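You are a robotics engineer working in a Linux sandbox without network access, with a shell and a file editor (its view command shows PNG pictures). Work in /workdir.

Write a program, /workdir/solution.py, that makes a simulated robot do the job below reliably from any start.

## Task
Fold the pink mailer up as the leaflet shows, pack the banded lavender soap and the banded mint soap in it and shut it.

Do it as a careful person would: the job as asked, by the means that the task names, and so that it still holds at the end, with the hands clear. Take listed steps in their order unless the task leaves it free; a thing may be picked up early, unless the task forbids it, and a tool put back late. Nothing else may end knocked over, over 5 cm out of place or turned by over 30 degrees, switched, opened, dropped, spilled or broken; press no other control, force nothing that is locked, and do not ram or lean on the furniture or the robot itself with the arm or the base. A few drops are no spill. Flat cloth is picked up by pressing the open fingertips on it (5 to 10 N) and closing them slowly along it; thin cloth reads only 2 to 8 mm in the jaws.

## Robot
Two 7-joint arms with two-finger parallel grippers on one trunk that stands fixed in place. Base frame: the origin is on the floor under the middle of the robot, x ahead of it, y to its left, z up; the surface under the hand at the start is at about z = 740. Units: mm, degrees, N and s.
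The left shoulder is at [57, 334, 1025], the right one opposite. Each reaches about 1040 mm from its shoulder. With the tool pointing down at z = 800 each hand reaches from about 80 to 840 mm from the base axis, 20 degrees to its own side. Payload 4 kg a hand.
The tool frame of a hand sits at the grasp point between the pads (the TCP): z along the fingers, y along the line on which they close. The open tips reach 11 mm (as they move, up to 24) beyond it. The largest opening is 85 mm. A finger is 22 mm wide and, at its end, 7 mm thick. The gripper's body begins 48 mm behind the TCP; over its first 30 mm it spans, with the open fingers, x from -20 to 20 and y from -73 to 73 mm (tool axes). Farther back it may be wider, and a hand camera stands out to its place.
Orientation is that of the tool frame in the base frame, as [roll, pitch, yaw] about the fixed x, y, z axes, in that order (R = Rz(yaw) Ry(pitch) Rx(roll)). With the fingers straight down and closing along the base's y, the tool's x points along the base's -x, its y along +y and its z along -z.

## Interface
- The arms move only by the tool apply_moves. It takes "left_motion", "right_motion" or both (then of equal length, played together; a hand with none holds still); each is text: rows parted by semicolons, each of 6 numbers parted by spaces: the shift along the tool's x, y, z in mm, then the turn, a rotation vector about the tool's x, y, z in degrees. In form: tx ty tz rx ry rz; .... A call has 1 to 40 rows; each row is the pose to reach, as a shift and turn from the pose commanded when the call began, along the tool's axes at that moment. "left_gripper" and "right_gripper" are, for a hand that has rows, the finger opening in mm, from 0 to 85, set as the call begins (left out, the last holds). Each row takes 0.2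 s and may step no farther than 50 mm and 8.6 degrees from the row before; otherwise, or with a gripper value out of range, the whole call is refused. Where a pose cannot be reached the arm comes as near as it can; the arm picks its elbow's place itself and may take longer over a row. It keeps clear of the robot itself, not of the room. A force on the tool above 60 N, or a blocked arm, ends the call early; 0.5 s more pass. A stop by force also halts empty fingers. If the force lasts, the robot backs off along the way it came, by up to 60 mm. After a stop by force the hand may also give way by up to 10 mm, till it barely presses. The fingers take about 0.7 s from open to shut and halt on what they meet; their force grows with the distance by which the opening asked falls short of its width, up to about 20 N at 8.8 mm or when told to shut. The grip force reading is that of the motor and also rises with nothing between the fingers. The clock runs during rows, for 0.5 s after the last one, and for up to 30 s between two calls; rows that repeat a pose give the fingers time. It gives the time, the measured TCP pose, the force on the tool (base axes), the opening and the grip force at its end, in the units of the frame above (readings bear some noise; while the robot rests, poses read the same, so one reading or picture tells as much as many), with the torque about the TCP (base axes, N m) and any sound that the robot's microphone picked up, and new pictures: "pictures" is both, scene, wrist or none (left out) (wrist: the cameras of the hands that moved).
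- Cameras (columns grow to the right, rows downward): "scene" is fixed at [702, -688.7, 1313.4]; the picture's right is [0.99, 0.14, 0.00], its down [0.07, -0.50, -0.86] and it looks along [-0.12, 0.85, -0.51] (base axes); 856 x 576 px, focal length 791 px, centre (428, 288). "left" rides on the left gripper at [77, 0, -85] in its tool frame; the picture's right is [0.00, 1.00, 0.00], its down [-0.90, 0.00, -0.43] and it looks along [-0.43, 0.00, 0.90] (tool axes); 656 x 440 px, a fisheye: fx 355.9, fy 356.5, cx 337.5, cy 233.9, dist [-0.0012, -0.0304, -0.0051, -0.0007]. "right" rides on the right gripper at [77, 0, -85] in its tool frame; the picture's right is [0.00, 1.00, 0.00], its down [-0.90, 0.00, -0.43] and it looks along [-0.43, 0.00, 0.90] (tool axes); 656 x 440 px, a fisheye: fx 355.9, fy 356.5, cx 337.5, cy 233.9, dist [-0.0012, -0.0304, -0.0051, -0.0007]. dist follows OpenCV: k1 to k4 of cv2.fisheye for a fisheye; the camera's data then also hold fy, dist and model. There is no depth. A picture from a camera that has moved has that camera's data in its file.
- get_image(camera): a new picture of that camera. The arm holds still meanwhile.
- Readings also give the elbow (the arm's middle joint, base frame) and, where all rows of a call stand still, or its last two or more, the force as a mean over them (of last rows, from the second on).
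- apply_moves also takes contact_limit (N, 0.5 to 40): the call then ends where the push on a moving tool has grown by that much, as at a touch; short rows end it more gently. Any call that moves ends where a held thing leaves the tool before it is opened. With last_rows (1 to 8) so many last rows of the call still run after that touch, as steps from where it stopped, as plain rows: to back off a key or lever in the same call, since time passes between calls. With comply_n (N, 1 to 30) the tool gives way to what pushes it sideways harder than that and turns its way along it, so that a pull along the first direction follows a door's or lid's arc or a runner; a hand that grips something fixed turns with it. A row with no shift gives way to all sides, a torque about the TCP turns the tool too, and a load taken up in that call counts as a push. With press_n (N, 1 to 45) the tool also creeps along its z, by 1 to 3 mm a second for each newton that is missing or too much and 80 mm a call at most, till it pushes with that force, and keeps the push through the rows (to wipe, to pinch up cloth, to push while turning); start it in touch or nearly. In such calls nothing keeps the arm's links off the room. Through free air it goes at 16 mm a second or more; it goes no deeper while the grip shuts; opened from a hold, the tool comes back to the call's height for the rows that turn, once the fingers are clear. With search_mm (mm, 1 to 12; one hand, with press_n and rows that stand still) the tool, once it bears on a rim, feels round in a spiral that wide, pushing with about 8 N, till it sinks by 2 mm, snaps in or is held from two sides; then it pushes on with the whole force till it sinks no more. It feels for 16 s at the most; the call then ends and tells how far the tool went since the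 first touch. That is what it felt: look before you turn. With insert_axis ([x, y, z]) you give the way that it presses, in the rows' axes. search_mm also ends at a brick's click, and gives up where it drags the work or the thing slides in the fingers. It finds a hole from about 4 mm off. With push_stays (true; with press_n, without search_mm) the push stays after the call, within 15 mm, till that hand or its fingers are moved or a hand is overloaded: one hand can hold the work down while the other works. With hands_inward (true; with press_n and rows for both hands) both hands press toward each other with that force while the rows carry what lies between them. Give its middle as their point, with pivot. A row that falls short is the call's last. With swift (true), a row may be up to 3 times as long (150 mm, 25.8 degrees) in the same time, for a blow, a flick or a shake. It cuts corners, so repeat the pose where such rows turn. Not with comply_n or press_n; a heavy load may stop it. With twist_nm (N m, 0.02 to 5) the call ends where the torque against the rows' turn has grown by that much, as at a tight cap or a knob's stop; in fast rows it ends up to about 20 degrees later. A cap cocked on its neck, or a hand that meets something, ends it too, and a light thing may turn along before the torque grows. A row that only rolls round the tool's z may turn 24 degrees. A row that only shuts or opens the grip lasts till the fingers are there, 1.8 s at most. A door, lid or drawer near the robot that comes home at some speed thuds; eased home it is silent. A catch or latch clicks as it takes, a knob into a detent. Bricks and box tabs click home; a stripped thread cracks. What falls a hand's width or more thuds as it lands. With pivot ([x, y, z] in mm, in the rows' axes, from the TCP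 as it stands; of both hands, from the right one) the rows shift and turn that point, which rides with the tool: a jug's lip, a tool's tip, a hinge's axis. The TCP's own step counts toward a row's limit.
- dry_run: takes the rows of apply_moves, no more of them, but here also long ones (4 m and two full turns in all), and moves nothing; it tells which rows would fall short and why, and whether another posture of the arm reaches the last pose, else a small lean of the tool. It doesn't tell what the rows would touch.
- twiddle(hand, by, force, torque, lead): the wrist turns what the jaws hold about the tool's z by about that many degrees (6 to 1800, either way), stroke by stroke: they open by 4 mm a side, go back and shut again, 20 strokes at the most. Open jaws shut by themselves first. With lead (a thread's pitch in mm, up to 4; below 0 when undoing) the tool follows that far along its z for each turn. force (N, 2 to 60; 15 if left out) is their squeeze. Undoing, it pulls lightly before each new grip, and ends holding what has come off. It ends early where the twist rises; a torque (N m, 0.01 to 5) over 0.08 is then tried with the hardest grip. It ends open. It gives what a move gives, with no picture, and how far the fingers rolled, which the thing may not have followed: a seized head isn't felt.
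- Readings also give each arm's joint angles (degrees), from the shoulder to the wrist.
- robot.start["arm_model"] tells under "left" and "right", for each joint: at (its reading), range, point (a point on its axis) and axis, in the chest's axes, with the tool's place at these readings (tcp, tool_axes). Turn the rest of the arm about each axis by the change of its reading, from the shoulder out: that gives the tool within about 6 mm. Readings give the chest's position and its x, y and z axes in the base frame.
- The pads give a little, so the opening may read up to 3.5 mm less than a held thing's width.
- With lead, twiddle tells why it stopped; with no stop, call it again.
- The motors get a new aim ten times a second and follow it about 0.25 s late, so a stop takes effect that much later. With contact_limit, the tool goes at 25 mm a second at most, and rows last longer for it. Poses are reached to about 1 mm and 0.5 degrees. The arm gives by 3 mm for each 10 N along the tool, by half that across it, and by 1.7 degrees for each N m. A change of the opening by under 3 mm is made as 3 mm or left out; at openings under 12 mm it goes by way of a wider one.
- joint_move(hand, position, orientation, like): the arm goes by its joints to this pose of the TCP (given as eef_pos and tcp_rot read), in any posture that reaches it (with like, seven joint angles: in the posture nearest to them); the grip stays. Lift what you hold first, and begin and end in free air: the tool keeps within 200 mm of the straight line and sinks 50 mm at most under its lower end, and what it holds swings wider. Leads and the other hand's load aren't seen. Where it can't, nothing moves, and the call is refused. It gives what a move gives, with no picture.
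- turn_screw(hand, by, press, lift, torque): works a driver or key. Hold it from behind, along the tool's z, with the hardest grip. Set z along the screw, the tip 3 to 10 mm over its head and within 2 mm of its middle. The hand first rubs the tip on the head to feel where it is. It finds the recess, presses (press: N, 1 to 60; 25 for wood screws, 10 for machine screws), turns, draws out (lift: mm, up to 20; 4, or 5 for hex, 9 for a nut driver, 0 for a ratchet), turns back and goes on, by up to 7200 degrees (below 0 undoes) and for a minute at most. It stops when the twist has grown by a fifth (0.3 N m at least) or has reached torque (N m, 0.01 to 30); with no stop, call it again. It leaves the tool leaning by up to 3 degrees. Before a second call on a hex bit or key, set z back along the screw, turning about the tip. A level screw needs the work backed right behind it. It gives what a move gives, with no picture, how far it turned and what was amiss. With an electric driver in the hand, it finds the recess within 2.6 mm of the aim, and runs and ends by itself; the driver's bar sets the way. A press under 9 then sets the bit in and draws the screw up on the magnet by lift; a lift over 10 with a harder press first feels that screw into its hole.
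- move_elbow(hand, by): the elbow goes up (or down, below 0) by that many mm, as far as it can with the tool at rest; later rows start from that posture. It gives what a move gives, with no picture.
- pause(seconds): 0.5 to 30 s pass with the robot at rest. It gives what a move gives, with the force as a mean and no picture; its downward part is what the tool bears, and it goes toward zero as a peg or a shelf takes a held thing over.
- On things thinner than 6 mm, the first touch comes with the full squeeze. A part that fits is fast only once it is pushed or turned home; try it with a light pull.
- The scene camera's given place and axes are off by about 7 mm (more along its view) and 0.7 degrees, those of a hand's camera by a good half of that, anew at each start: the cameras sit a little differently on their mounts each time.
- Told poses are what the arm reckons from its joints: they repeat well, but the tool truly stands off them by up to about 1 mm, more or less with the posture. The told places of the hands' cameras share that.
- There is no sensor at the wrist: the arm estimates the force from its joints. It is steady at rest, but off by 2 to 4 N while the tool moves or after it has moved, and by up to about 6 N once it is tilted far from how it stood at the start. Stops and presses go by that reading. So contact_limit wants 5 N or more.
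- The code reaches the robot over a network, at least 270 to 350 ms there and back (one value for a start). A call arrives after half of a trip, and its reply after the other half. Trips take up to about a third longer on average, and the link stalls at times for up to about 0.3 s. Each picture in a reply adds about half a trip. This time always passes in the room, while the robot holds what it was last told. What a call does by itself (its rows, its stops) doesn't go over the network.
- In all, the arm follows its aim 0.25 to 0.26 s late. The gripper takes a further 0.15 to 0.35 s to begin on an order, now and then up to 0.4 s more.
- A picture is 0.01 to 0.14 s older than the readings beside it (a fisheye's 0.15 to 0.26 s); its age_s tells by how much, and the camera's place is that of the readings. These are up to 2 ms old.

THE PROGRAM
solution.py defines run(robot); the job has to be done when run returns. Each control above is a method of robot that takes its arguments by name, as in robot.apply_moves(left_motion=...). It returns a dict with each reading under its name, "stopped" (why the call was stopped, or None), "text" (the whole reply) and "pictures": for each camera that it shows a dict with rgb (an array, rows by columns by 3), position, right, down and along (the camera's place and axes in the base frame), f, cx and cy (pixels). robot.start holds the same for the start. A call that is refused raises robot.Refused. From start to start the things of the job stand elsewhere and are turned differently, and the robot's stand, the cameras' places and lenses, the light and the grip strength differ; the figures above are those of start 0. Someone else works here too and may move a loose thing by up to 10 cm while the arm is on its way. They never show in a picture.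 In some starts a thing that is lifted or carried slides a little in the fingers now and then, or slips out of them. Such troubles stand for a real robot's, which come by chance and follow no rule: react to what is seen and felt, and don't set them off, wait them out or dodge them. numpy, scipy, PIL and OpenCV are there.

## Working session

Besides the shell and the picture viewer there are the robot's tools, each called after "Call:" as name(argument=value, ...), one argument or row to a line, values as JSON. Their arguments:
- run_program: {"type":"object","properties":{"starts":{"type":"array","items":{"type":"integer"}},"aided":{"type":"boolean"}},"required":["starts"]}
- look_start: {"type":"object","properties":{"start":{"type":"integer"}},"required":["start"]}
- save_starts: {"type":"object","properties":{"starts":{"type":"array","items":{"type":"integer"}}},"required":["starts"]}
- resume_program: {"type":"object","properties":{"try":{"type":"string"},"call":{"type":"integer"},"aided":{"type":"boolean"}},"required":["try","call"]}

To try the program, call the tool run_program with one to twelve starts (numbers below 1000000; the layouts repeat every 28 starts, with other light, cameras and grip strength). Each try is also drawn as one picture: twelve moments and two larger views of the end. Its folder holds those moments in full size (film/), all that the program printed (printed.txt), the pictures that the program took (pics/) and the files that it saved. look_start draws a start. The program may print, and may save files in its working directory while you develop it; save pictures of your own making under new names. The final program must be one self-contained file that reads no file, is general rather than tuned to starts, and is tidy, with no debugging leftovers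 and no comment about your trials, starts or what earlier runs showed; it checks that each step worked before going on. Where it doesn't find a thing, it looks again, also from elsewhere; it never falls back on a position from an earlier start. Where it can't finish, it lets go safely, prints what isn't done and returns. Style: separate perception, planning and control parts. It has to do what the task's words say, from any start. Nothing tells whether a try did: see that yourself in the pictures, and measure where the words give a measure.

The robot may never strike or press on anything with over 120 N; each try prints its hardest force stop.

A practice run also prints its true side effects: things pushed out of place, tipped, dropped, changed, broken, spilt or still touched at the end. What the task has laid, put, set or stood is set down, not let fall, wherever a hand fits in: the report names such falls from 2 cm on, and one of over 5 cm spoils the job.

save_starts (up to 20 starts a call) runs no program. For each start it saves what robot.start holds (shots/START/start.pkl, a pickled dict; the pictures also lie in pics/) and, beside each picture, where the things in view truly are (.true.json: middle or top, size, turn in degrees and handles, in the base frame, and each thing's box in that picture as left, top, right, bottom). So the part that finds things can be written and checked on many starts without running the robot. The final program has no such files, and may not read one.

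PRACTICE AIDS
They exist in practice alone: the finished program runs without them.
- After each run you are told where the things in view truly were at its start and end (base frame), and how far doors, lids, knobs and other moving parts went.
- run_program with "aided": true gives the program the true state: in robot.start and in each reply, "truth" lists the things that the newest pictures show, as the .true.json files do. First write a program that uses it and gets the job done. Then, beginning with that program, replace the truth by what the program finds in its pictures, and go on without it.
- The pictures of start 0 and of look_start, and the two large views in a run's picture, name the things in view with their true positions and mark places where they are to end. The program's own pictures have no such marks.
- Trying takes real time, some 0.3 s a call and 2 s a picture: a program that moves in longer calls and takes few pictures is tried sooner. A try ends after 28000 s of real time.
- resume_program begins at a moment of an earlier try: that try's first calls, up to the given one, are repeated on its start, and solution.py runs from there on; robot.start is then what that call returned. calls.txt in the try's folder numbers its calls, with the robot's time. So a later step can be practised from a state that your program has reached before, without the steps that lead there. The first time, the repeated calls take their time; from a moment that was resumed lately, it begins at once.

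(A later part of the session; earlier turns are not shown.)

```bash
cd /workdir && cat src/40_strokes.py
```

```text
# Hand paths are written for the right hand in the mailer's frame; the left hand plays their mirror image.
# A crease keeps about 0.6 of the angle that it was bent to, so each is bent well past a right angle.


@dataclass
class Move:
    """Tool poses that are played in one go."""
    poses: list
    width: float = None  # opening of the jaws, set as the move begins
    settle: int = 0      # rows at rest after the last pose
    dwell: float = 0     # seconds to stay there
    step: float = 40     # longest row; short rows also turn less
    push: float = 0      # force with which the hand should then bear down
    feels: bool = False  # the hand goes straight down to the last pose, and should meet nothing on the way
    clicks: int = 0      # the move is left out once so many clicks have been heard
    holds: tuple = None  # range of the opening at which the jaws should then have something between them


def poses_of(moves):
    return [p for move in moves for p in move.poses]


def on_side(side, moves):
    return [replace(move, poses=[mirrored(p) for p in move.poses]) for move in moves] if side == 'left' else moves


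class Hold:
    """Fingertips pressed down on the card."""

    def __init__(self, touch, width, force, hover=25):
        heights = (5, 1, -2, -6, -force / 3 - 3)
        self.touch, self.grip = touch, raised(touch, heights[-1])
        self.down = [Move([raised(touch, hover)], width),
                     Move([raised(touch, z) for z in heights], settle=2, step=25, push=force)]
        self.up = [Move([raised(touch, 10), raised(touch, hover)])]

    @classmethod
    def on_blank(cls, x, y, lean, camera, width=0, force=30, hover=25):
        touch = tool((x, y, 0), camera, leaning(0, lean), width)
        return cls(raised(touch, CARD - apply(touch, finger_outline(width))[:, 2].min()), width, force, hover)


class Edge:
    """Finger poses at the free edge of a flat panel: X runs outward from its crease, Y along it."""

    def __init__(self, x, y, outward, length, width, camera_inward):
        self.frame = pose((x, y, 0), rot('z', outward))
        self.length, self.width = length, width
        self.facing = 1 if camera_inward else -1
        self.half = width / 2 + 7.5

    def finger(self, X, Z, which=0, up=0, yaw=0, roll=0, pitch=0, Y=0):
        """Puts a finger's inner side, up from its tip, at (X, Z); which is the finger at +Y or -Y."""
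        lean = rot('y', pitch) @ rot('z', yaw) @ rot('x', roll)
        offset = (11 * self.facing, self.facing * which * self.half, -up)
        return self.frame @ tool((X, Y + which * self.half, Z), 90 + 90 * self.facing, lean, self.width, offset)

    def pry(self, lead, squeeze, rise, curl=0.0):
        """One finger lifts the edge by friction while the other stays low and then takes it on its face.

        Gives the moves and the hand's roll at their end.
        """
        yaw, X = 6 * lead, self.length

        def roll(height):
            return lead * np.degrees(np.arcsin(height / 2 / self.half))

        def spun(hand_pose, which):
            pivot = np.array([X - squeeze - curl * rise ** 2, which * self.half, rise])
            return self.frame @ pose(pivot, rot('z', -yaw)) @ pose(-pivot) @ inverse(self.frame) @ hand_pose

        meet = [self.finger(X + gap, z, lead, yaw=yaw) for gap, z in ((8, 8), (4, -0.5), (-squeeze, -0.5))]
        lift = [self.finger(X - squeeze - curl * z * z, z - 0.5, lead, yaw=yaw, roll=roll(z)) for z in (rise / 2, rise)]
        lift.append(spun(lift[-1], lead))
        lift.append(spun(lift[-1], -lead))
        return [Move([self.finger(X + 8, 20)], self.width), Move(meet, step=6), Move(lift)], roll(rise)

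    def push(self, angle, up=12, deeper=0):
        """Both fingers behind the panel when it stands at an angle."""
        radius = self.length - deeper - (up if angle > 90 else 0)
        return self.finger(radius * cos(angle) + 1.5 * sin(angle), 1.5 + radius * sin(angle) - 1.5 * cos(angle),
                           up=0 if angle > 90 else up)


class FrontWall:
    """Lifts the wall while the other hand holds close by, then creases it while that hand holds farther off."""

    def __init__(self):
        edge = Edge(35, -HALF_DEPTH, -90, 64.5, 20, camera_inward=False)
        self.lift, roll = edge.pry(-1, squeeze=8, rise=8, curl=1 / 130)
        path = [edge.finger(edge.length * cos(a) + 1.5 * sin(a) - 8, 1.5 + edge.length * sin(a) - 1.5 * cos(a),
                            1, 7, 6 * left, roll * left) for a, left in ((11, 0.75), (17, 0.5), (23, 0.25), (30, 0))]
        path += [edge.push(a, 7 + (a - 30) / 12, 7 * (90 - a) / 60) for a in np.linspace(37, 88, 8)]
        self.lift.append(Move(path + [edge.push(a) for a in np.linspace(88, 30, 5)] + [edge.finger(66, 70)]))
        self.crease = [Move([edge.finger(68, 70), edge.finger(68, 20)], edge.width),
                       Move([edge.push(a) for a in np.linspace(30, 150, 12)], settle=1, dwell=2),
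                       Move([edge.push(a) for a in np.linspace(150, 65, 8)] + [edge.finger(48, 85)])]
        self.holds = Hold.on_blank(-25, 5, 45, 90), Hold.on_blank(35, 25, 40, 90, force=25)


class BackWall:
    """Gets under the tuck flap's side edge, raises wall and lid as one, then creases the wall low down.

    The blank turns away a little under a push so far from the hold, so the finger keeps following it.
    The wall is creased very far: if it leant out later, its ears would prop the side walls open.
    """

    def __init__(self):
        edge = Edge(0, 250, 0, 71.5, 12, camera_inward=True)
        self.lift, roll = edge.pry(1, squeeze=4.5, rise=7, curl=1 / 50)
        under = [edge.finger(edge.length - inward, 183 * sin(a), -1, up, -6 * left, roll * left, pitch, Y=183 * (cos(a) - 1))
                 for a, up, pitch, left, inward in ((3.5, 5, 8, 0.7, 6.5), (5, 5, 22, 0.3, 7.5), (7, 8, 37, 0, 7.5),
                                                    (10, 16, 48, 0, 6))]
        beside = shifted(self.behind(20), 90)
        self.lift += [Move(under), Move([self.behind(a) for a in (12, 20, 30, 40, 50, 60, 70, 60, 48, 37, 25)] + [beside], 0)]
        over = [self.behind(*row) for row in (
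            (100, 187, 54, 48, 15), (110, 175, 54, 45, 28), (115, 140, 50, 42, 32), (120, 105, 45, 36, 35, 4),
            (126, 75, 40, 28, 35, 2), (134, 55, 30, 20, 30, 0), (141, 50, 10, 12, 0, 0), (150, 48, 5, 10, 0, 0),
            (160, 48, 5, 10, 0, 0), (175, 48, 5, 10, 0, 0))]
        back = over[::-1] + [self.behind(a) for a in (90, 80, 70)]
        self.crease = [Move([beside], 0), Move([self.behind(a) for a in np.linspace(20, 90, 8)] + over, settle=1, dwell=18),
                       Move(back + [shifted(back[-1], 70, 10, 10)])]
        self.holds = Hold.on_blank(-10, 8, 30, 0, force=42, hover=80), Hold.on_blank(168, 0, 20, 0, width=70, hover=80)

    @staticmethod
    def behind(angle, height=193, x=54, lean=50, toward=0, bend=6):
        """Fingers behind the wall at its angle, at a distance up from its crease; the lid bends on a little."""
        top = np.array([0, HALF_DEPTH + WALL * cos(angle), 1.5 + WALL * sin(angle)])
        along = np.array([0, cos(angle + bend), sin(angle + bend)])
        normal = np.array([0, sin(angle + bend), -cos(angle + bend)])
        hand = tool(top + (x, 0, 0) + (height - WALL) * along, 180, leaning(toward, lean))
        return touching(hand, top, normal, lambda p: p[:, 0] < (71.5 if angle < 105 else 135))


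class Pinch:
    """Holds the box by its front wall, which also sets that wall upright."""

    def __init__(self):
        def at(y):
            return tool((28, y, 16), 0, leaning(0, 18), CARD)

        self.touch = self.grip = at(-HALF_DEPTH)
        self.down = [Move([backed(at(-67), 75)], 54), Move([backed(at(-66), 35), self.grip], step=20),
                     Move([self.grip], 0, settle=3, holds=(0.7, 7)), Move([raised(self.grip, -4)])]
        self.up = [Move([self.grip], 26, settle=2), Move([backed(self.grip, 30), backed(self.grip, 85)])]


def fold_ear(end):
    """Folds the ear of the back wall (end 1) or the front wall (end -1) in."""
    root, out, inward = np.array([85, HALF_DEPTH * end, 1.5]), np.array([1, 0, 0]), np.array([0, -end, 0])

    def behind(angle):
        along, normal = cos(angle) * out + sin(angle) * inward, sin(angle) * out - cos(angle) * inward
        lean = np.interp(angle, [45, 130], [42, 32]) if end > 0 else 30
        toward = np.interp(angle, [0, 110], [0, -50 if end > 0 else 15])
        hand = tool(root + 34 * along + (0, 0, 17 if end > 0 else 24), toward, leaning(toward, lean))
        return touching(hand, root, normal, lambda p: ((p - root) @ along < 52) & (p[:, 2] < WALL))

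    path = [behind(a) for a in np.linspace(-5, 154 if end > 0 else 146, 14)]
    first = shifted(path[0], y=46) if end > 0 else behind(-30)
    return [Move([backed(first, 85)], 0), Move([first] + path, settle=1, dwell=4),
            Move(path[-2:4:-1] + [backed(path[5], 85)])]


def right_back_wall():
    """Pushes the flat wing forward: a back wall that leans out props the side wall open with its ear."""
    def at(x, y):
        return tool((x, y, 112), 0, leaning(0, 50))

    return [Move([at(170, 135)], 0), Move([at(100, 135), at(100, 79), at(100, 62)], settle=2, step=15),
            Move([at(100, 100), at(190, 100)])]


class SideWall:
    """Raises the side flap, rolls its inner wall over between the jaws and presses its tabs home."""

    TILT = 24  # toward the front, which keeps the hand's camera off the upright lid

    def __init__(self):
        edge = Edge(HALF_WIDTH, 0, 0, 134, 12, camera_inward=True)
        self.lift, roll = edge.pry(1, squeeze=4, rise=7)
        under = [edge.finger(edge.length * cos(a) - inward, edge.length * sin(a), -1, up, -6 * left, roll * left, pitch)
                 for a, up, pitch, left, inward in ((4.5, 5, 8, 0.7, 4), (7, 5, 20, 0.3, 3.5), (11, 8, 32, 0, 3),
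                                                    (17, 14, 40, 0, 2))]
        self.lift.append(Move(under))
        rise = [self.behind(a, 12, d, 40, 180) for a, d in ((22, 50), (32, 46), (42, 42), (52, 38), (62, 35), (72, 33))]
        rise += [self.behind(80, 12, 33, 32, 180), self.behind(84, 12, 33, 30, 135, 0.5), self.behind(84, 12, 33, 30, 90, 1)]
        wide = 44
        over = [self.behind(91, bend, 34 - bend / 22, 25, 90, 1, wide) for bend in (15, 30, 45, 60, 75, 90)]
        over_again = [self.behind(a, 105, 30, 25, 90, 1, wide) for a in np.linspace(35, 91, 8)]
        down = [self.astride(42, wide, 18, 91), self.astride(34, wide, 9), self.astride(26, wide), self.astride(20, wide)]
        shut, away = self.astride(20, 10), shifted(self.above(0, 140), 40, -30)
        close = [Move(down), Move([self.astride(20, 24)], 24, settle=2), Move([shut], 0, settle=3),
                 Move([shut], 24, settle=2), Move([backed(shut, 85), away])]
        opening = [self.behind(84, 12, 33, 30, 90, 1, wide * k) for k in (0.3, 0.6, 0.9, 1)]
        self.roll = self.lift + [Move(rise, 0), Move(opening, wide), Move(over)] + close
        self.roll_again = [Move([backed(over_again[0], 70)], wide), Move(over_again)] + close
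        presses = [Move([self.above(y, z) for z in (88, 76, 71, 67, 63, 59, 59, 59, 70, 88)], clicks=2) for y in (4, -26, 12)]
        self.seat = [Move([away], 0, settle=2), Move([self.above(4, 100)])] + presses + [Move([self.above(0, 100), away])]

    @staticmethod
    def above(y, z):
        return tool((83, y, z), 90, rot('x', 15), offset=(11, 0, 0))

    def behind(self, angle, bend, distance, lean, camera, tilted=0, width=0):
        """The inner finger on the inner wall, at a distance from the wall top, which is bent over by so much."""
        def ray(degrees):
            return np.array([cos(degrees), 0, sin(degrees)])

        top = np.array([HALF_WIDTH, 0, 1.5]) + 65.2 * ray(angle) + 6.9 * ray(angle + bend / 2)
        along, outline = ray(angle + bend), finger_outline(width)
        hand = tool(top + distance * along - (0, 4 * tilted, 0), camera, rot('x', self.TILT * tilted) @ leaning(0, lean), width,
                    (0, -width / 2 - 3.75 if width else 0, 0))
        return touching(hand, top, ray(angle + bend - 90), lambda p: (p - top) @ along < 63,
                        outline=outline[outline[:, 1] < 0] if width else outline)

    def astride(self, z, width, lean=0, x=89.5):
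        """Jaws around the double wall, the outer finger against it."""
        return tool((x, -4, z), 90, rot('x', self.TILT) @ leaning(0, lean), width, (0, width / 2, 0))


def hold_on_rim():
    """Holds the box by the outer edge of a finished side wall, clear of the lid's way."""
    hold = Hold(tool((89.6, -21, RIM), 0, leaning(0, 15), 40, (-3, 0, 0)), 40, 24)
    away = shifted(hold.touch, 60, -20, 70)
    hold.down.insert(0, Move([away], 40))
    hold.up.append(Move([away]))
    return hold


def lid_corner(lid, flap):
    """The tuck flap's crease, and the directions along the lid toward it and along the flap from it.

    The lid's angle is counted from upright, the flap's from the lid.
    """
    along_lid, along_flap = (np.array([0, -sin(a), cos(a)]) for a in (lid, lid + flap))
    return np.array([0, HALF_DEPTH, 1.5 + WALL]) + LID * along_lid, along_lid, along_flap


def fold_tuck(camera):
    """Takes the flap's side edge loosely between the jaws and rolls the hand, which puts no load on the box."""
    def fork(lid, flap, play=0, x=58):
        corner, _, along = lid_corner(lid, flap)
        return tool(corner + 26 * along + (x, 0, 0), camera, rot('x', lid + flap + play) @ rot('y', 90), 6)

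    bend = [fork(min(10, flap / 2), flap, 7) for flap in np.linspace(8, 104, 13)]
    rest = [fork(1, 57, x=x) for x in (58, 90, 150)]
    return [Move([fork(0, 0, x=150)], 56), Move([fork(0, 0)]), Move([fork(0, 0)], 6, settle=4),
            Move(bend, settle=1, dwell=6), Move([fork(6, 85, 3), rest[0]]), Move(rest[:1], 26, settle=2), Move(rest[1:])]


def fold_wing():
    def behind(angle):
        root = np.array([77, HALF_DEPTH + np.interp(angle, [70, 130], [0, 14]), 104])
        along, normal = np.array([cos(angle), -sin(angle), 0]), np.array([sin(angle), cos(angle), 0])
        toward = np.interp(angle, [0, 120], [0, -55])
        hand = tool(root + 40 * along, toward, leaning(toward, 44))
        return touching(hand, root, normal, lambda p: ((p - root) @ along < 56) & (p[:, 2] < 150))

    path = [behind(a) for a in np.linspace(-5, 166, 15)]
    return [Move([backed(behind(-35), 90)], 0), Move([behind(-35)] + path, settle=1, dwell=5),
            Move(path[-2:5:-1] + [backed(path[6], 85)])]


class Lid:
    """Carries lid and tuck flap down between two fingertips, so that the flap goes in behind the front wall.

    The jaws come down wide, to get the rear finger behind the lid however it leans.
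    """

    WIDE, WIDTH = 70, 44
    X = 35

    def __init__(self, camera, tilt):
        self.camera, self.tilt = camera, tilt
        down = [self.on_flap(*row) for row in ((-2, 52, 28), (-2, 68, 31), (1, 82, 36), (6, 98, 43))]
        carry = [self.astride(a, np.interp(a, [15, 40], [112, 122]), max(0, a - 20) * 0.7) for a in np.linspace(15, 66, 10)]
        corner, along, _ = lid_corner(66, 122)
        behind = (corner - self.tips(66, 122, 32) - rot('x', 32)[:, 1] * self.WIDTH / 2) @ along
        free = [self.on_lid(a, lean, behind) for a, lean in ((66, 22), (67, 11), (70, 0))]
        self.tuck = [Move([raised(down[0], 45)], self.WIDE), Move(down, step=15), Move(down[-1:], self.WIDTH, settle=2),
                     Move(carry), Move(free)]
        self.press = [Move([self.on_lid(a, 0, behind) for a in (75, 80, 85, 90, 93)], settle=1, dwell=10),
                      Move([self.on_lid(a, 0, behind) for a in (90, 87, 84, 80, 70)] + [raised(free[-1], 60)])]
        self.moves = self.tuck + self.press

    def hand(self, point, lean=0, width=WIDTH):
        """The lower corners of the fingertips on either side of a point."""
        return tool(point + (self.X, 0, 0), self.camera, rot('x', lean) @ rot('y', self.tilt), width,
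                    (11 * cos(self.camera), 0, 0))

    def on_flap(self, lid, flap, distance):
        corner, _, along = lid_corner(lid, flap)
        return self.hand(corner + distance * along + (0, self.WIDE / 2, 2), width=self.WIDE)

    def tips(self, lid, flap, lean):
        """The point between the fingertips when the rear one is on the lid and the front one on the flap."""
        corner, *directions = lid_corner(lid, flap)
        normals = np.array([(d[2], -d[1]) for d in directions])
        half = rot('x', lean)[1:, 1] * self.WIDTH / 2
        return np.r_[0, np.linalg.solve(normals, (normals * [corner[1:] - half, corner[1:] + half]).sum(1) + CARD / 2)]

    def astride(self, lid, flap, lean):
        return self.hand(self.tips(lid, flap, lean), lean)

    def on_lid(self, lid, lean, behind):
        corner, along, _ = lid_corner(lid, 90)
        tip = corner - behind * along + CARD / 2 * np.array([0, along[2], -along[1]])
        return self.hand(tip - rot('x', lean)[:, 1] * self.WIDTH / 2, lean)


class SoapGrip:
    """Takes a soap across its width, or across its length, in a frame whose x is the line on which the jaws close.

    The hand is tipped toward -y, which lengthens its reach and keeps it off the lid.
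    """

    def __init__(self, tilt, camera, size=SOAP[1]):
        self.tilt, self.size = tilt, size
        self.grip = grip = tool((0, 0, 4 + 11 * sin(tilt)), camera, rot('x', tilt), size)
        wide = min(85, size + 30)
        self.hover = [Move([raised(grip, 110)], wide)]
        self.take = [Move([raised(grip, z) for z in (60, 40, 28)], step=25), Move([raised(grip, 2)], feels=True),
                     Move([grip], 0, settle=3, holds=(size - 6, size + 4))]
        self.lift = [Move([raised(grip, 30)])]

    def frame(self, soap, turn):
        return on_table(soap[0], soap[1], soap[2] + turn + 90 * (self.size != SOAP[1]))

    def soap_place(self, frame):
        return place_of(frame) - (0, 0, 90 * (self.size != SOAP[1]))

    def in_box(self, half, box):
        """Where the hand lays the soap; it leans toward the middle, or its knuckles would meet the side wall."""
        laid = pose((-12, self.tilt / 5, CARD), rot('y', 18)) @ pose((-self.size / 2, 0, 0)) @ self.grip
        return box @ (laid if half == 'left' else mirrored(laid))
```

```bash
cd /workdir && cat src/55_steps.py src/60_control.py
```

```text
class Stroke:
    """Moves of one hand in the frame of the thing that it works on, with what is needed to judge them."""

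    ENDS_FREE = True

    def __init__(self, hand, moves, side=None):
        self.hand, self.moves = hand, on_side(side or hand, moves)
        self.approach(Mailer((0, 0, 0)))
        balls, width = [], 0
        for move in self.moves:
            width = width if move.width is None else move.width
            body = np.vstack([np.pad(finger_outline(width)[::11], ((0, 0), (0, 1))), HAND_BALLS[4:]])
            balls += [np.c_[apply(p, body[:, :3]), body[:, 3]] for p in move.poses]
        balls = np.vstack(balls)
        self.low = np.unique(np.round(balls[balls[:, 2] - balls[:, 3] < 35] / 5), axis=0) * 5

    def approach(self, mailer):
        """Sets the path to judge by: it begins and ends above what stands up from the mailer."""
        poses = [mailer.frame @ p for p in poses_of(self.moves)]
        drop, rise = (lifted_clear(poses[i], keep_out(mailer)) for i in (0, -1))
        self.path = inverse(mailer.frame) @ key_poses([drop] + poses + [rise] * self.ENDS_FREE)


class Grasp(Stroke):
    """A hold on the mailer by one of the hands."""

    ENDS_FREE = False

    def __init__(self, hand, hold, side=None):
        super().__init__(hand, hold.down, side)
        self.release = on_side(side or hand, hold.up)
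        touch, self.grip = on_side(side or hand, [Move([hold.touch, hold.grip])])[0].poses
        width = [move.width for move in hold.down if move.width is not None][-1]
        self.feet = apply(touch, [(0, y * width / 2, fingertip_reach(width)) for y in (-1, 1)])


@dataclass
class Step:
    """A fold, with the ways to make it: each a grasp, or None, and the other hand's stroke."""
    crease: str
    ways: list
    angle: float         # at which the crease should come to rest
    least: float         # and the least that will do
    camera: float = -90  # bearing, in the mailer's frame, from which that is best seen
    along: dict = field(default_factory=dict)   # other creases that are set with it
    before: dict = field(default_factory=dict)  # and their angles till then
    remedy: 'Step' = None                       # what to do if it has sprung open again

    def is_done(self, mailer):
        return mailer[self.crease] >= self.least

    @property
    def variants(self):
        """How the other creases may stand after a try."""
        return [self.along] + [self.before] * bool(self.along) + ([self.remedy.before] if self.remedy else [])

    def fitted_to(self, mailer):
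        return self.remedy if self.remedy and all(mailer[name] > 15 for name in self.remedy.before) else self

    def result(self, mailer):
        return mailer.bent({**self.along, self.crease: self.angle})


class Recipe:
    """The steps of the leaflet in their order, the grasps to slide the mailer by, and the grips for a soap."""

    def __init__(self):
        def way(grasps, hand, moves):
            return grasps[OTHER[hand]], Stroke(hand, moves)

        def either(hold, moves):
            return [(Grasp(OTHER[hand], hold), Stroke(hand, moves)) for hand in HANDS]

        pinch = {hand: Grasp(hand, Pinch()) for hand in HANDS}
        rim = {hand: Grasp(hand, hold_on_rim()) for hand in HANDS}
        front, back, side = FrontWall(), BackWall(), SideWall()
        self.walls = [Step('front wall', either(front.holds[0], front.lift), 42, 25),
                      Step('front wall', either(front.holds[1], front.crease), 82, 68,
                           along={'left front ear': -6, 'right front ear': -6}),
                      Step('back wall', either(back.holds[0], back.lift), 30, 16),
                      Step('back wall', either(back.holds[1], back.crease), 99, 86,
                           along={'front wall': 67, 'left back ear': -43, 'right back ear': -43})]
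        self.walls += [Step(f'{hand} {name} ear', [way(pinch, hand, fold_ear(end))], 82, 55, -90 * end,
                            along={'front wall': 90, 'back wall': 88})
                       for hand in ('right', 'left') for name, end in (('back', 1), ('front', -1))]
        self.walls.append(Step('back wall', [way(pinch, 'left', right_back_wall())], 91, 84))
        for hand, grasps in (('left', pinch), ('right', rim)):
            roll = Step(f'{hand} outer wall', [way(grasps, hand, side.roll)], 90, 82,
                        along={f'{hand} wall top': 92, f'{hand} inner wall': 88, f'{hand} front ear': 90,
                               f'{hand} back ear': 90, 'front wall': 89, 'back wall': 88})
            roll.remedy = replace(roll, ways=[way(grasps, hand, right_back_wall() + side.roll_again)],
                                  before={f'{hand} wall top': 52, f'{hand} inner wall': 44})
            self.walls += [roll, Step(roll.crease, [way(grasps, hand, side.seat)], 90, 82)]
        self.lid = [Step('tuck flap', [way(rim, hand, fold_tuck(camera)) for hand in HANDS for camera in (0, 180)], 56, 40)]
        self.lid += [Step(f'{hand} wing', [way(rim, hand, fold_wing())], 98, 80) for hand in ('right', 'left')]
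        self.lid.append(Step('lid', [(None, Stroke(hand, Lid(camera, tilt).moves))
                                     for hand in HANDS for camera in (180, 0) for tilt in (30, 12)], 90, 84,
                             along={'tuck flap': 88, 'left wing': 90, 'right wing': 90}))
        mailer = Mailer((0, 0, 0))
        for step in self.walls + self.lid:
            step.before = {name: mailer[name] for name in step.along}
            for stroke in [stroke for way in step.ways for stroke in way if stroke]:
                stroke.approach(mailer)
            if step.remedy:
                step.remedy.ways[0][1].approach(mailer.bent({**step.remedy.before, step.crease: 45}))
            mailer = step.result(mailer)
        self.pinches = list(pinch.values())
        self.presses = [Grasp(hand, Hold.on_blank(120, 0, lean, camera, 85, force=13), side)
                        for lean in (0, 25, -25) for hand in HANDS for side in SIDE for camera in (0, 180)]
        self.packing_grips = [SoapGrip(8, -90), SoapGrip(29, 90)]
        self.fetching_grips = [SoapGrip(tilt, 90, size) for size in SOAP[1::-1] for tilt in (0, 20, 35, 50)]

# ========================================================================================= control


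class Trouble(Exception):
    """A step didn't go as it should."""


class Hands:
    """Moves the hands through absolute poses and keeps the robot's last readings."""

    MOST_GIVE = 32  # an arm that is pushed much farther off its aim counts as blocked

    def __init__(self, robot):
        self.robot, self.reading = robot, robot.start
        self.commanded = {hand: self.measured(hand) for hand in HANDS}
        self.aim = dict(self.commanded)
        self.width = {hand: round(self.reading[hand + '_grip_width']) for hand in HANDS}
        self.clicks = 0

    def measured(self, hand):
        return pose(self.reading[hand + '_eef_pos'], rot('xyz', self.reading[hand + '_tcp_rot']))

    def joints(self, hand):
        return np.array(self.reading[hand + '_joint angles'])

    def opening(self, hand):
        return self.reading[hand + '_grip_width']

    def force(self, hand):
        return np.array(self.reading[hand + '_force'])

    def give(self, hand):
        """How far the hand is pushed off its aim."""
        return self.measured(hand)[:3, 3] - self.aim[hand][:3, 3]

    def call(self, control, **arguments):
        try:
            self.reading = getattr(self.robot, control)(**arguments)
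        except self.robot.Refused as refusal:
            raise Trouble(f'the robot refused a move: {refusal}') from refusal
        self.clicks += (self.reading.get('heard') or '').count('click')
        if self.reading['stopped']:
            self.commanded = {hand: self.measured(hand) for hand in HANDS}
        return self.reading['stopped']

    def move(self, hand, poses, width=None, settle=0, step=40, carrying=False):
        """Takes a hand through poses in the base frame, while the other keeps its place and its push."""
        rows = subdivide(self.aim[hand], poses, step, min(8, step)) + poses[-1:] * settle
        interruptions = 0
        while rows:
            rows = subdivide(self.commanded[hand], rows[:1], 45, 8) + rows[1:]
            batch, rows = rows[:40], rows[40:]
            arguments = {hand + '_motion': self.rows_text(hand, batch)}
            if width not in (None, self.width[hand]):
                arguments[hand + '_gripper'] = self.width[hand] = width
            other = OTHER[hand]
            if self.commanded[other] is not self.aim[other]:
                arguments[other + '_motion'] = self.rows_text(other, [self.aim[other]] * len(batch))
            self.commanded.update({hand: batch[-1], other: self.aim[other]})
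            stopped = self.call('apply_moves', **arguments)
            self.aim[hand] = self.commanded[hand]
            if 'out of reach' in self.reading['text']:
                self.aim[hand] = self.commanded[hand] = self.measured(hand)
                raise Trouble(f'the {hand} hand fell short of a pose')
            if stopped:
                interruptions += 1
                if carrying or 'left the tool' not in stopped or interruptions > 3:
                    self.aim = dict(self.commanded)
                    raise Trouble(stopped)
                rows = batch[int(stopped.split('row ')[1].split()[0]) - 1:] + rows

    def rows_text(self, hand, poses):
        changes = [inverse(self.commanded[hand]) @ p for p in poses]
        return '; '.join(' '.join(f'{v:.3f}' for v in (*c[:3, 3], *to_rotvec(c[:3, :3]))) for c in changes)

    def play(self, hand, moves, frame, carrying=False):
        self.clicks = 0
        for move in moves:
            if 0 < move.clicks <= self.clicks:
                continue
            if move.feels:
                if self.lower(hand, frame @ move.poses[-1]) > 6:
                    raise Trouble(f'the {hand} hand met something on its way down')
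                continue
            idle = self.force(hand)
            self.move(hand, [frame @ p for p in move.poses], move.width, move.settle, move.step, carrying)
            if move.holds and not move.holds[0] <= self.opening(hand) <= move.holds[1]:
                raise Trouble(f'the {hand} jaws stopped at {self.opening(hand):.0f} mm')
            if move.push:
                self.bear_down(hand, move.push, idle)
            if move.dwell:
                self.call('pause', seconds=move.dwell)

    def bear_down(self, hand, force, idle):
        """Shifts the aim till the hand pushes straight down with at least a force; idle is the reading in free air.

        How far the arm gives under a push, and to which side, depends much on its posture.
        """
        for _ in range(5):
            felt, give = self.force(hand) - idle, self.give(hand)[2]
            if give < 3:
                raise Trouble(f'the {hand} hand found nothing to press on')
            deeper = np.clip((force - felt[2]) / np.clip(felt[2] / give, 1, 4), 0, max(0, self.MOST_GIVE - give))
            if abs(felt[:2]).max() < 3.5 and (felt[2] > 0.9 * force or deeper < 1.5):
                return
            sideways = felt[:2] / 3.5 * (1 + deeper / give)
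            self.move(hand, [shifted(self.aim[hand], *sideways, -deeper)], settle=2, step=10)

    def lower(self, hand, goal):
        """Goes down to a pose, or till what the hand carries touches; gives the height that is left."""
        for _ in range(2):
            rows = self.rows_text(hand, subdivide(self.commanded[hand], [goal], 5, 8))
            self.commanded[hand] = goal
            stopped = self.call('apply_moves', contact_limit=8, **{hand + '_motion': rows})
            self.aim[hand] = self.commanded[hand]
            left = self.measured(hand)[2, 3] - goal[2, 3]
            if not stopped or left < 5:
                break
        return left

    def swing(self, hand, goal, joints):
        """Goes by the joints, through free air, to a pose in a given posture."""
        self.aim[hand] = self.commanded[hand] = goal
        stopped = self.call('joint_move', hand=hand, position=goal[:3, 3].tolist(), like=joints.tolist(),
                            orientation=roll_pitch_yaw(goal[:3, :3]))
        if stopped:
            self.aim = dict(self.commanded)
            raise Trouble(stopped)

    def picture(self, camera):
        return self.robot.get_image(camera=camera)['pictures'][camera]
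```

```bash
cd /workdir && cat src/65_pilot.py src/70_job.py
```

```text
class Pilot:
    """Takes the hands from one piece of work to the next, and keeps track of the mailer and the soaps."""

    def __init__(self, robot):
        self.start, self.hands = robot.start, Hands(robot)
        self.cameras = {name: Camera(name) for name in ('scene',) + HANDS}
        self.planner = Planner(robot.start, Room())
        self.mailer = Mailer((500, 0, -90))
        self.soaps = {}  # places of the soaps that lie on the table
        self.grasp = self.grasp_place = None

    def view(self, camera):
        return View(self.hands.picture(camera), self.cameras[camera])

    def holds(self, hand):
        return self.grasp is not None and self.grasp.hand == hand

    def balls(self, hand):
        return self.planner.arms[hand].balls(self.hands.joints(hand))

    def travel(self, hand, poses, carrying=False, make_room=True, passing=None):
        """Brings a hand over the first of some poses, in a posture that suits them all."""
        hands, planner, other = self.hands, self.planner, OTHER[hand]

        def trip():
            return Trip(hand, hands.joints(hand), hands.aim[hand], poses, self.mailer, self.balls(other), self.holds(other),
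                        passing)

        way = planner.straight_way(trip())
        if way:
            hands.move(hand, way, step=45, carrying=carrying)
            if planner.suits(trip(), hands.joints(hand), way[-1]) > 14:
                return
        route = planner.route(trip())
        if route.score < 12 and make_room and not self.holds(other) and self.rest(other, make_room=False):
            route = planner.route(trip())
        if route.score < -25:
            raise Trouble(f'the {hand} arm has no free way')
        if route.rise[2, 3] > hands.aim[hand][2, 3] + 1:
            hands.move(hand, [route.rise], step=45, carrying=carrying)
        for goal, joints in route.swings:
            hands.swing(hand, goal, joints)

    def rest(self, hand, make_room=True):
        """Takes a hand out of the way; tells whether it had to move."""
        goal = self.planner.resting_pose(hand, self.mailer.place)
        moves = np.linalg.norm(goal[:3, 3] - self.hands.aim[hand][:3, 3]) > 60
        if moves:
            self.travel(hand, [goal], make_room=make_room)
        return moves

    def perform(self, stroke, then=(), passing=None):
        frame = self.mailer.frame
        poses = [frame @ p for p in poses_of(stroke.moves)] + list(then)
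        self.travel(stroke.hand, poses + [frame @ stroke.path[-1]] * stroke.ENDS_FREE, passing=passing)
        self.hands.play(stroke.hand, stroke.moves, frame)

    def take(self, grasp, then=(), passing=None):
        if self.release() == OTHER[grasp.hand]:
            self.rest(OTHER[grasp.hand])
        self.perform(grasp, then, passing)
        self.grasp, self.grasp_place = grasp, self.mailer.place

    def release(self):
        """Lets go of the mailer; gives the hand that held it."""
        grasp, self.grasp = self.grasp, None
        if grasp:
            self.hands.play(grasp.hand, grasp.release, on_table(*self.grasp_place))
        return grasp and grasp.hand

    def view_from_above(self, hand, target, camera, height=340):
        others = self.balls(OTHER[hand]) if self.holds(OTHER[hand]) else None
        self.travel(hand, [self.planner.look_pose(hand, target, camera, height, others)])
        if self.hands.width[hand] < 60:
            self.hands.move(hand, [self.hands.aim[hand]], 85)
        return self.view(hand)

    def look(self, hand, camera=-90, crease=None, variants=({},)):
        """Brings the mailer's place and angles, and the soaps' places, up to date; gives the hand's view."""
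        for turn in (0, 90, -90):
            middle = self.mailer.locate(EDGE_PANELS, EDGE_POINTS).mean(0) * (0, 0.7, 0) + (20 * SIDE[hand], 0, 0)
            views = [self.view_from_above(hand, apply(self.mailer.frame, middle)[:2], self.mailer.place[2] + camera + turn),
                     self.view('scene')]
            mailer = find_mailer(views, self.mailer, crease, variants)
            if mailer:
                self.mailer = mailer
                for name, place in self.soaps.items():
                    seen = locate_soap(views, name, self.planner.room, place)
                    self.soaps[name] = place if seen is None else seen
                return views[0]
        raise Trouble("the mailer doesn't look as it should")

    def survey(self):
        """Finds the blank, then views it from all round to calibrate the cameras and to map the table."""
        cameras = list(self.cameras.values())
        views = [View(picture, self.cameras[name]) for name, picture in self.start['pictures'].items()]
        for hand in HANDS:
            self.hands.move(hand, [raised(self.hands.aim[hand], TABLE_Z + 370 - self.hands.aim[hand][2, 3])], step=45)
        for hand, y in (('left', 250), ('right', -250), ('left', 550), ('right', -550)):
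            blank = find_blank(views, cameras)
            if blank:
                self.mailer = blank
                views = self.view_all_round()
                blank = find_blank(views, cameras)
                if blank and all(EdgeMatch(view, blank, 3).misses < 40 for view in views):
                    self.mailer = blank
                    self.planner.room = Room(views, blank)
                    found = {name: locate_soap(views, name, self.planner.room) for name in SOAPS}
                    self.soaps = {name: place for name, place in found.items() if place is not None}
                    return
            for camera in cameras:
                camera.error = np.zeros(6)
            views = [self.view_from_above(hand, np.array([500, y]), 0, 380), self.view('scene')]
        raise Trouble("the flat mailer wasn't found")

    def view_all_round(self):
        middle = apply(self.mailer.frame, (0, 60, 0))[:2]
        ahead, views = bearing(middle), []
        self.rest('right')
        for hand in HANDS:
            for distance, way, camera in ((0, 0, 180), (170, 0, 0), (150, 90, 90)):
                way = ahead - SIDE[hand] * way
                target = middle + distance * np.array([cos(way), sin(way)])
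                views.append(self.view_from_above(hand, target, ahead - SIDE[hand] * camera, 380))
            self.rest(hand)
        return views + [self.view('scene')]

    def search_soap(self, name):
        """Looks for a soap where it was last seen, and then all round the mailer."""
        last = self.soaps.pop(name, None)
        middle = self.mailer.place[:2]
        targets = [] if last is None else [last[:2]]
        for target in targets + [middle + shift for shift in ((0, 230), (0, -230), (220, 0))]:
            hand = min(HANDS, key=lambda hand: np.linalg.norm(target - self.planner.arms[hand].shoulder[:2]))
            views = [self.view_from_above(hand, target, bearing(target), 360), self.view('scene')]
            place = locate_soap(views, name, self.planner.room)
            if place is not None:
                self.soaps[name] = place
                return
        raise Trouble(f"the {name} soap wasn't found")

    def come_free(self):
        """After a trouble: opens the jaws a little and draws the hands back the way that they point."""
        for hand in HANDS:
            now = self.hands.measured(hand)
            if not self.holds(hand) and now[2, 3] < TABLE_Z + 250:
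                self.hands.move(hand, [self.hands.aim[hand]], min(85, round(self.hands.opening(hand)) + 12), settle=2)
                self.hands.move(hand, [backed(now, 80)], step=20)
        self.release()


# ========================================================================================= the job


class Job(Pilot):
    TRIES = 4

    def __init__(self, robot):
        super().__init__(robot)
        self.recipe, self.sites = Recipe(), None
        self.packed = {}   # where each packed soap lies in the box
        self.carried = None

    def tasks(self):
        walls, lid = self.recipe.walls, self.recipe.lid
        yield 'finding the things', self.begin
        for i, step in enumerate(walls):
            yield f'folding the {step.crease}', partial(self.fold, step, walls[i:] + lid)
        for name in SOAPS:
            yield f'packing the {name} soap', partial(self.pack, name)
        for i, step in enumerate(lid):
            yield f'folding the {step.crease}', partial(self.fold, step, lid[i:], len(lid) - i)
        yield 'taking the hands away', self.stand_back

    def run(self):
        tasks = list(self.tasks())
        for done, (name, task) in enumerate(tasks):
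            if not self.persist(name, task):
                self.persist('taking the hands away', self.stand_back)
                print('Not done:', ', '.join(dict.fromkeys(name for name, _ in tasks[done:-1])))
                return
        print('The mailer is folded, packed and shut.')

    def persist(self, name, task):
        for attempt in range(self.TRIES):
            try:
                if attempt:
                    self.put_down_safely()
                    self.come_free()
                task(again=attempt > 0)
                return True
            except Trouble as trouble:
                print(f'Trouble in {name}: {trouble}')
        return False

    def begin(self, again):
        self.survey()
        self.sites = Sites(self.planner)
        for name in set(SOAPS) - set(self.soaps):
            self.search_soap(name)

    def stand_back(self, again):
        self.put_down_safely()
        self.release()
        for hand in HANDS:
            self.rest(hand)

    # ------------------------------------------------------------------------------------- folding

    def fold(self, step, ahead, together=1, again=False):
        if again:
            self.check(step, step.ways[0][1].hand)
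            if step.is_done(self.mailer):
                return
        ahead = [step.fitted_to(self.mailer)] + ahead[1:]
        for _ in range(4):
            self.find_room(ahead, together, choosy=again)
            place = self.mailer.place
            grasp, stroke = way = self.sites.best_way(ahead[0], self.mailer, list(self.soaps.values()), self.grasp)
            self.clear_away(spread_over([place], low_parts(way)))
            if grasp is None or grasp is not self.grasp or distance_between(self.grasp_place, place) > 4:
                if grasp:
                    self.take(grasp, passing=self.sites.passing(way, place))
                else:
                    self.release()
                self.look(stroke.hand)
            if distance_between(self.mailer.place, place) <= (4 if grasp else 15):
                break
        else:
            raise Trouble("the mailer doesn't stay where it is")
        self.perform(stroke)
        self.mailer = step.result(self.mailer)
        self.check(step, stroke.hand)
        if not step.is_done(self.mailer):
            raise Trouble(f'it stands at {self.mailer[step.crease]:.0f} degrees')

    def check(self, step, hand):
        self.look(hand, step.camera, step.crease, step.variants)

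    def find_room(self, steps, together, choosy=False):
        """Slides the mailer, if need be, to where the arms can do the next steps."""
        can_pinch = self.mailer['front wall'] > 55
        for enough in [13 if choosy else 11 if can_pinch else 8] + [7] * (4 if can_pinch else 14):
            path = self.sites.next_place(self.mailer, steps, list(self.soaps.values()), together, enough)
            if len(path) == 1:
                return
            if can_pinch:
                grasp, path = self.sites.grasp_to_slide(self.recipe.pinches, path)
            else:
                grasp, path = self.sites.grasp_to_slide(self.recipe.presses, first_stage(path))
            swept = spread_over(path[1:], lying_parts(self.mailer))
            self.clear_away(np.hstack([swept.reshape(1, -1, 4), spread_over(path[:1], grasp.low)]), margin=4)
            self.take(grasp, [on_table(*place) @ grasp.grip for place in path] + list(on_table(*path[-1]) @ grasp.path[::-1]))
            self.look(OTHER[grasp.hand])
            if distance_between(self.mailer.place, path[0]) < 10:
                self.rest(OTHER[grasp.hand], make_room=False)
                self.slide(grasp, path if can_pinch else with_wobble(path, grasp.grip[:3, 3]))
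                self.look(OTHER[grasp.hand] if can_pinch else self.release())
        raise Trouble('no place was reached at which the arms have room')

    def slide(self, grasp, path):
        pressing = inverse(on_table(*self.grasp_place)) @ self.hands.aim[grasp.hand]
        try:
            self.hands.move(grasp.hand, [on_table(*place) @ pressing for place in path[1:]], step=16)
        finally:
            self.grasp_place = place_of(self.hands.aim[grasp.hand] @ inverse(pressing))
            self.mailer = self.mailer.at(self.grasp_place)

    # ------------------------------------------------------------------------------------- the soaps

    def clear_away(self, balls, margin=8):
        for name in list(self.soaps):
            if soaps_met([self.soaps[name]], balls, margin).any():
                self.release()
                self.set_aside(name, self.pick_up(name, self.recipe.fetching_grips), balls[0])

    def pack(self, name, again):
        if again:
            self.look_into_box(HANDS[0])
        while name not in self.packed:
            self.find_room(self.recipe.lid, len(self.recipe.lid))
            self.release()
            if again or name not in self.soaps:
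                self.search_soap(name)
            halves = [half for half in SIDE if all(np.sign(x) != SIDE[half] for x, _ in self.packed.values())] or list(SIDE)
            if self.sites.pick(self.soaps[name], self.recipe.packing_grips, self.mailer, halves).score < 7:
                self.set_aside(name, self.pick_up(name, self.recipe.fetching_grips), np.zeros((0, 4)))
            pick = self.pick_up(name, self.recipe.packing_grips, halves)
            self.put_down(pick, pick.grip.in_box(pick.half, self.mailer.frame), pick.grip.size + 8)
            self.look_into_box(pick.hand)
            if name not in self.packed:
                raise Trouble("it doesn't show in the box")

    def look_into_box(self, hand):
        view = self.look(hand)
        for name in SOAPS:
            spot = soap_in_box(view, name, self.mailer)
            if spot is not None:
                self.packed[name] = spot
                self.soaps.pop(name, None)

    def pick_up(self, name, grips, halves=()):
        """Goes over a soap, looks at it once more from there and takes it."""
        for _ in range(4):
            expected = self.soaps[name]
            pick = self.sites.pick(expected, grips, self.mailer, halves)
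            if pick.score < 0:
                raise Trouble(f'the {name} soap is out of reach')
            hand, grip = pick.hand, pick.grip
            frame = grip.frame(expected, pick.turn)
            self.travel(hand, [frame @ p for p in poses_of(grip.hover + grip.take)])
            self.hands.play(hand, grip.hover, frame)
            seen = locate_soap([self.view(hand)], name, self.planner.room, expected)
            if seen is None:
                self.search_soap(name)
                continue
            self.soaps[name] = seen = np.r_[seen[:2], expected[2] + wrap(seen[2] - expected[2], 180)]
            if distance_between(seen, expected) < 14:
                self.hands.play(hand, grip.take, grip.frame(seen, pick.turn))
                self.carried, pick.name = pick, name
                self.hands.play(hand, grip.lift, grip.frame(seen, pick.turn), carrying=True)
                return pick
        raise Trouble(f"the {name} soap doesn't stay where it is")

    def set_aside(self, name, pick, balls):
        """Sets the soap that a hand carries down within easy reach, clear of the mailer and of some balls."""
        balls = np.vstack([balls, spread_over([self.mailer.place], lying_parts(self.mailer))[0]])
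        others = [place for other, place in self.soaps.items() if other != name]
        frame = self.sites.spot_aside(pick, self.soaps[name], self.mailer, balls, others, self.recipe.packing_grips)
        if frame is None:
            raise Trouble(f'there is no free spot for the {name} soap')
        self.put_down(pick, frame @ pick.grip.grip, min(85, pick.grip.size + 24))
        self.soaps[name] = pick.grip.soap_place(frame)

    def put_down(self, pick, laid, opening):
        hands, hand = self.hands, pick.hand
        self.travel(hand, [raised(laid, 85), laid], carrying=True)
        hands.move(hand, [raised(laid, 85)], carrying=True)
        self.check_grip()
        if hands.lower(hand, raised(laid, -2)) > SOAP[2] + 9:
            hands.move(hand, [raised(laid, 85)], carrying=True)
            raise Trouble('the soap met something on its way down')
        self.check_grip()
        self.carried = None
        hands.move(hand, [hands.aim[hand]], opening, settle=3)
        hands.move(hand, [backed(hands.aim[hand], 100)], step=25)

    def check_grip(self):
        if self.hands.opening(self.carried.hand) < SOAP[2] - 5:
            self.carried = None
            raise Trouble('the soap slipped out')

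    def put_down_safely(self):
        """After a trouble: a soap that is still in the jaws goes back to the table."""
        pick = self.carried
        if pick and self.hands.opening(pick.hand) > SOAP[2] - 5:
            self.set_aside(pick.name, pick, np.zeros((0, 4)))
        self.carried = None


def run(robot):
    Job(robot).run()
```

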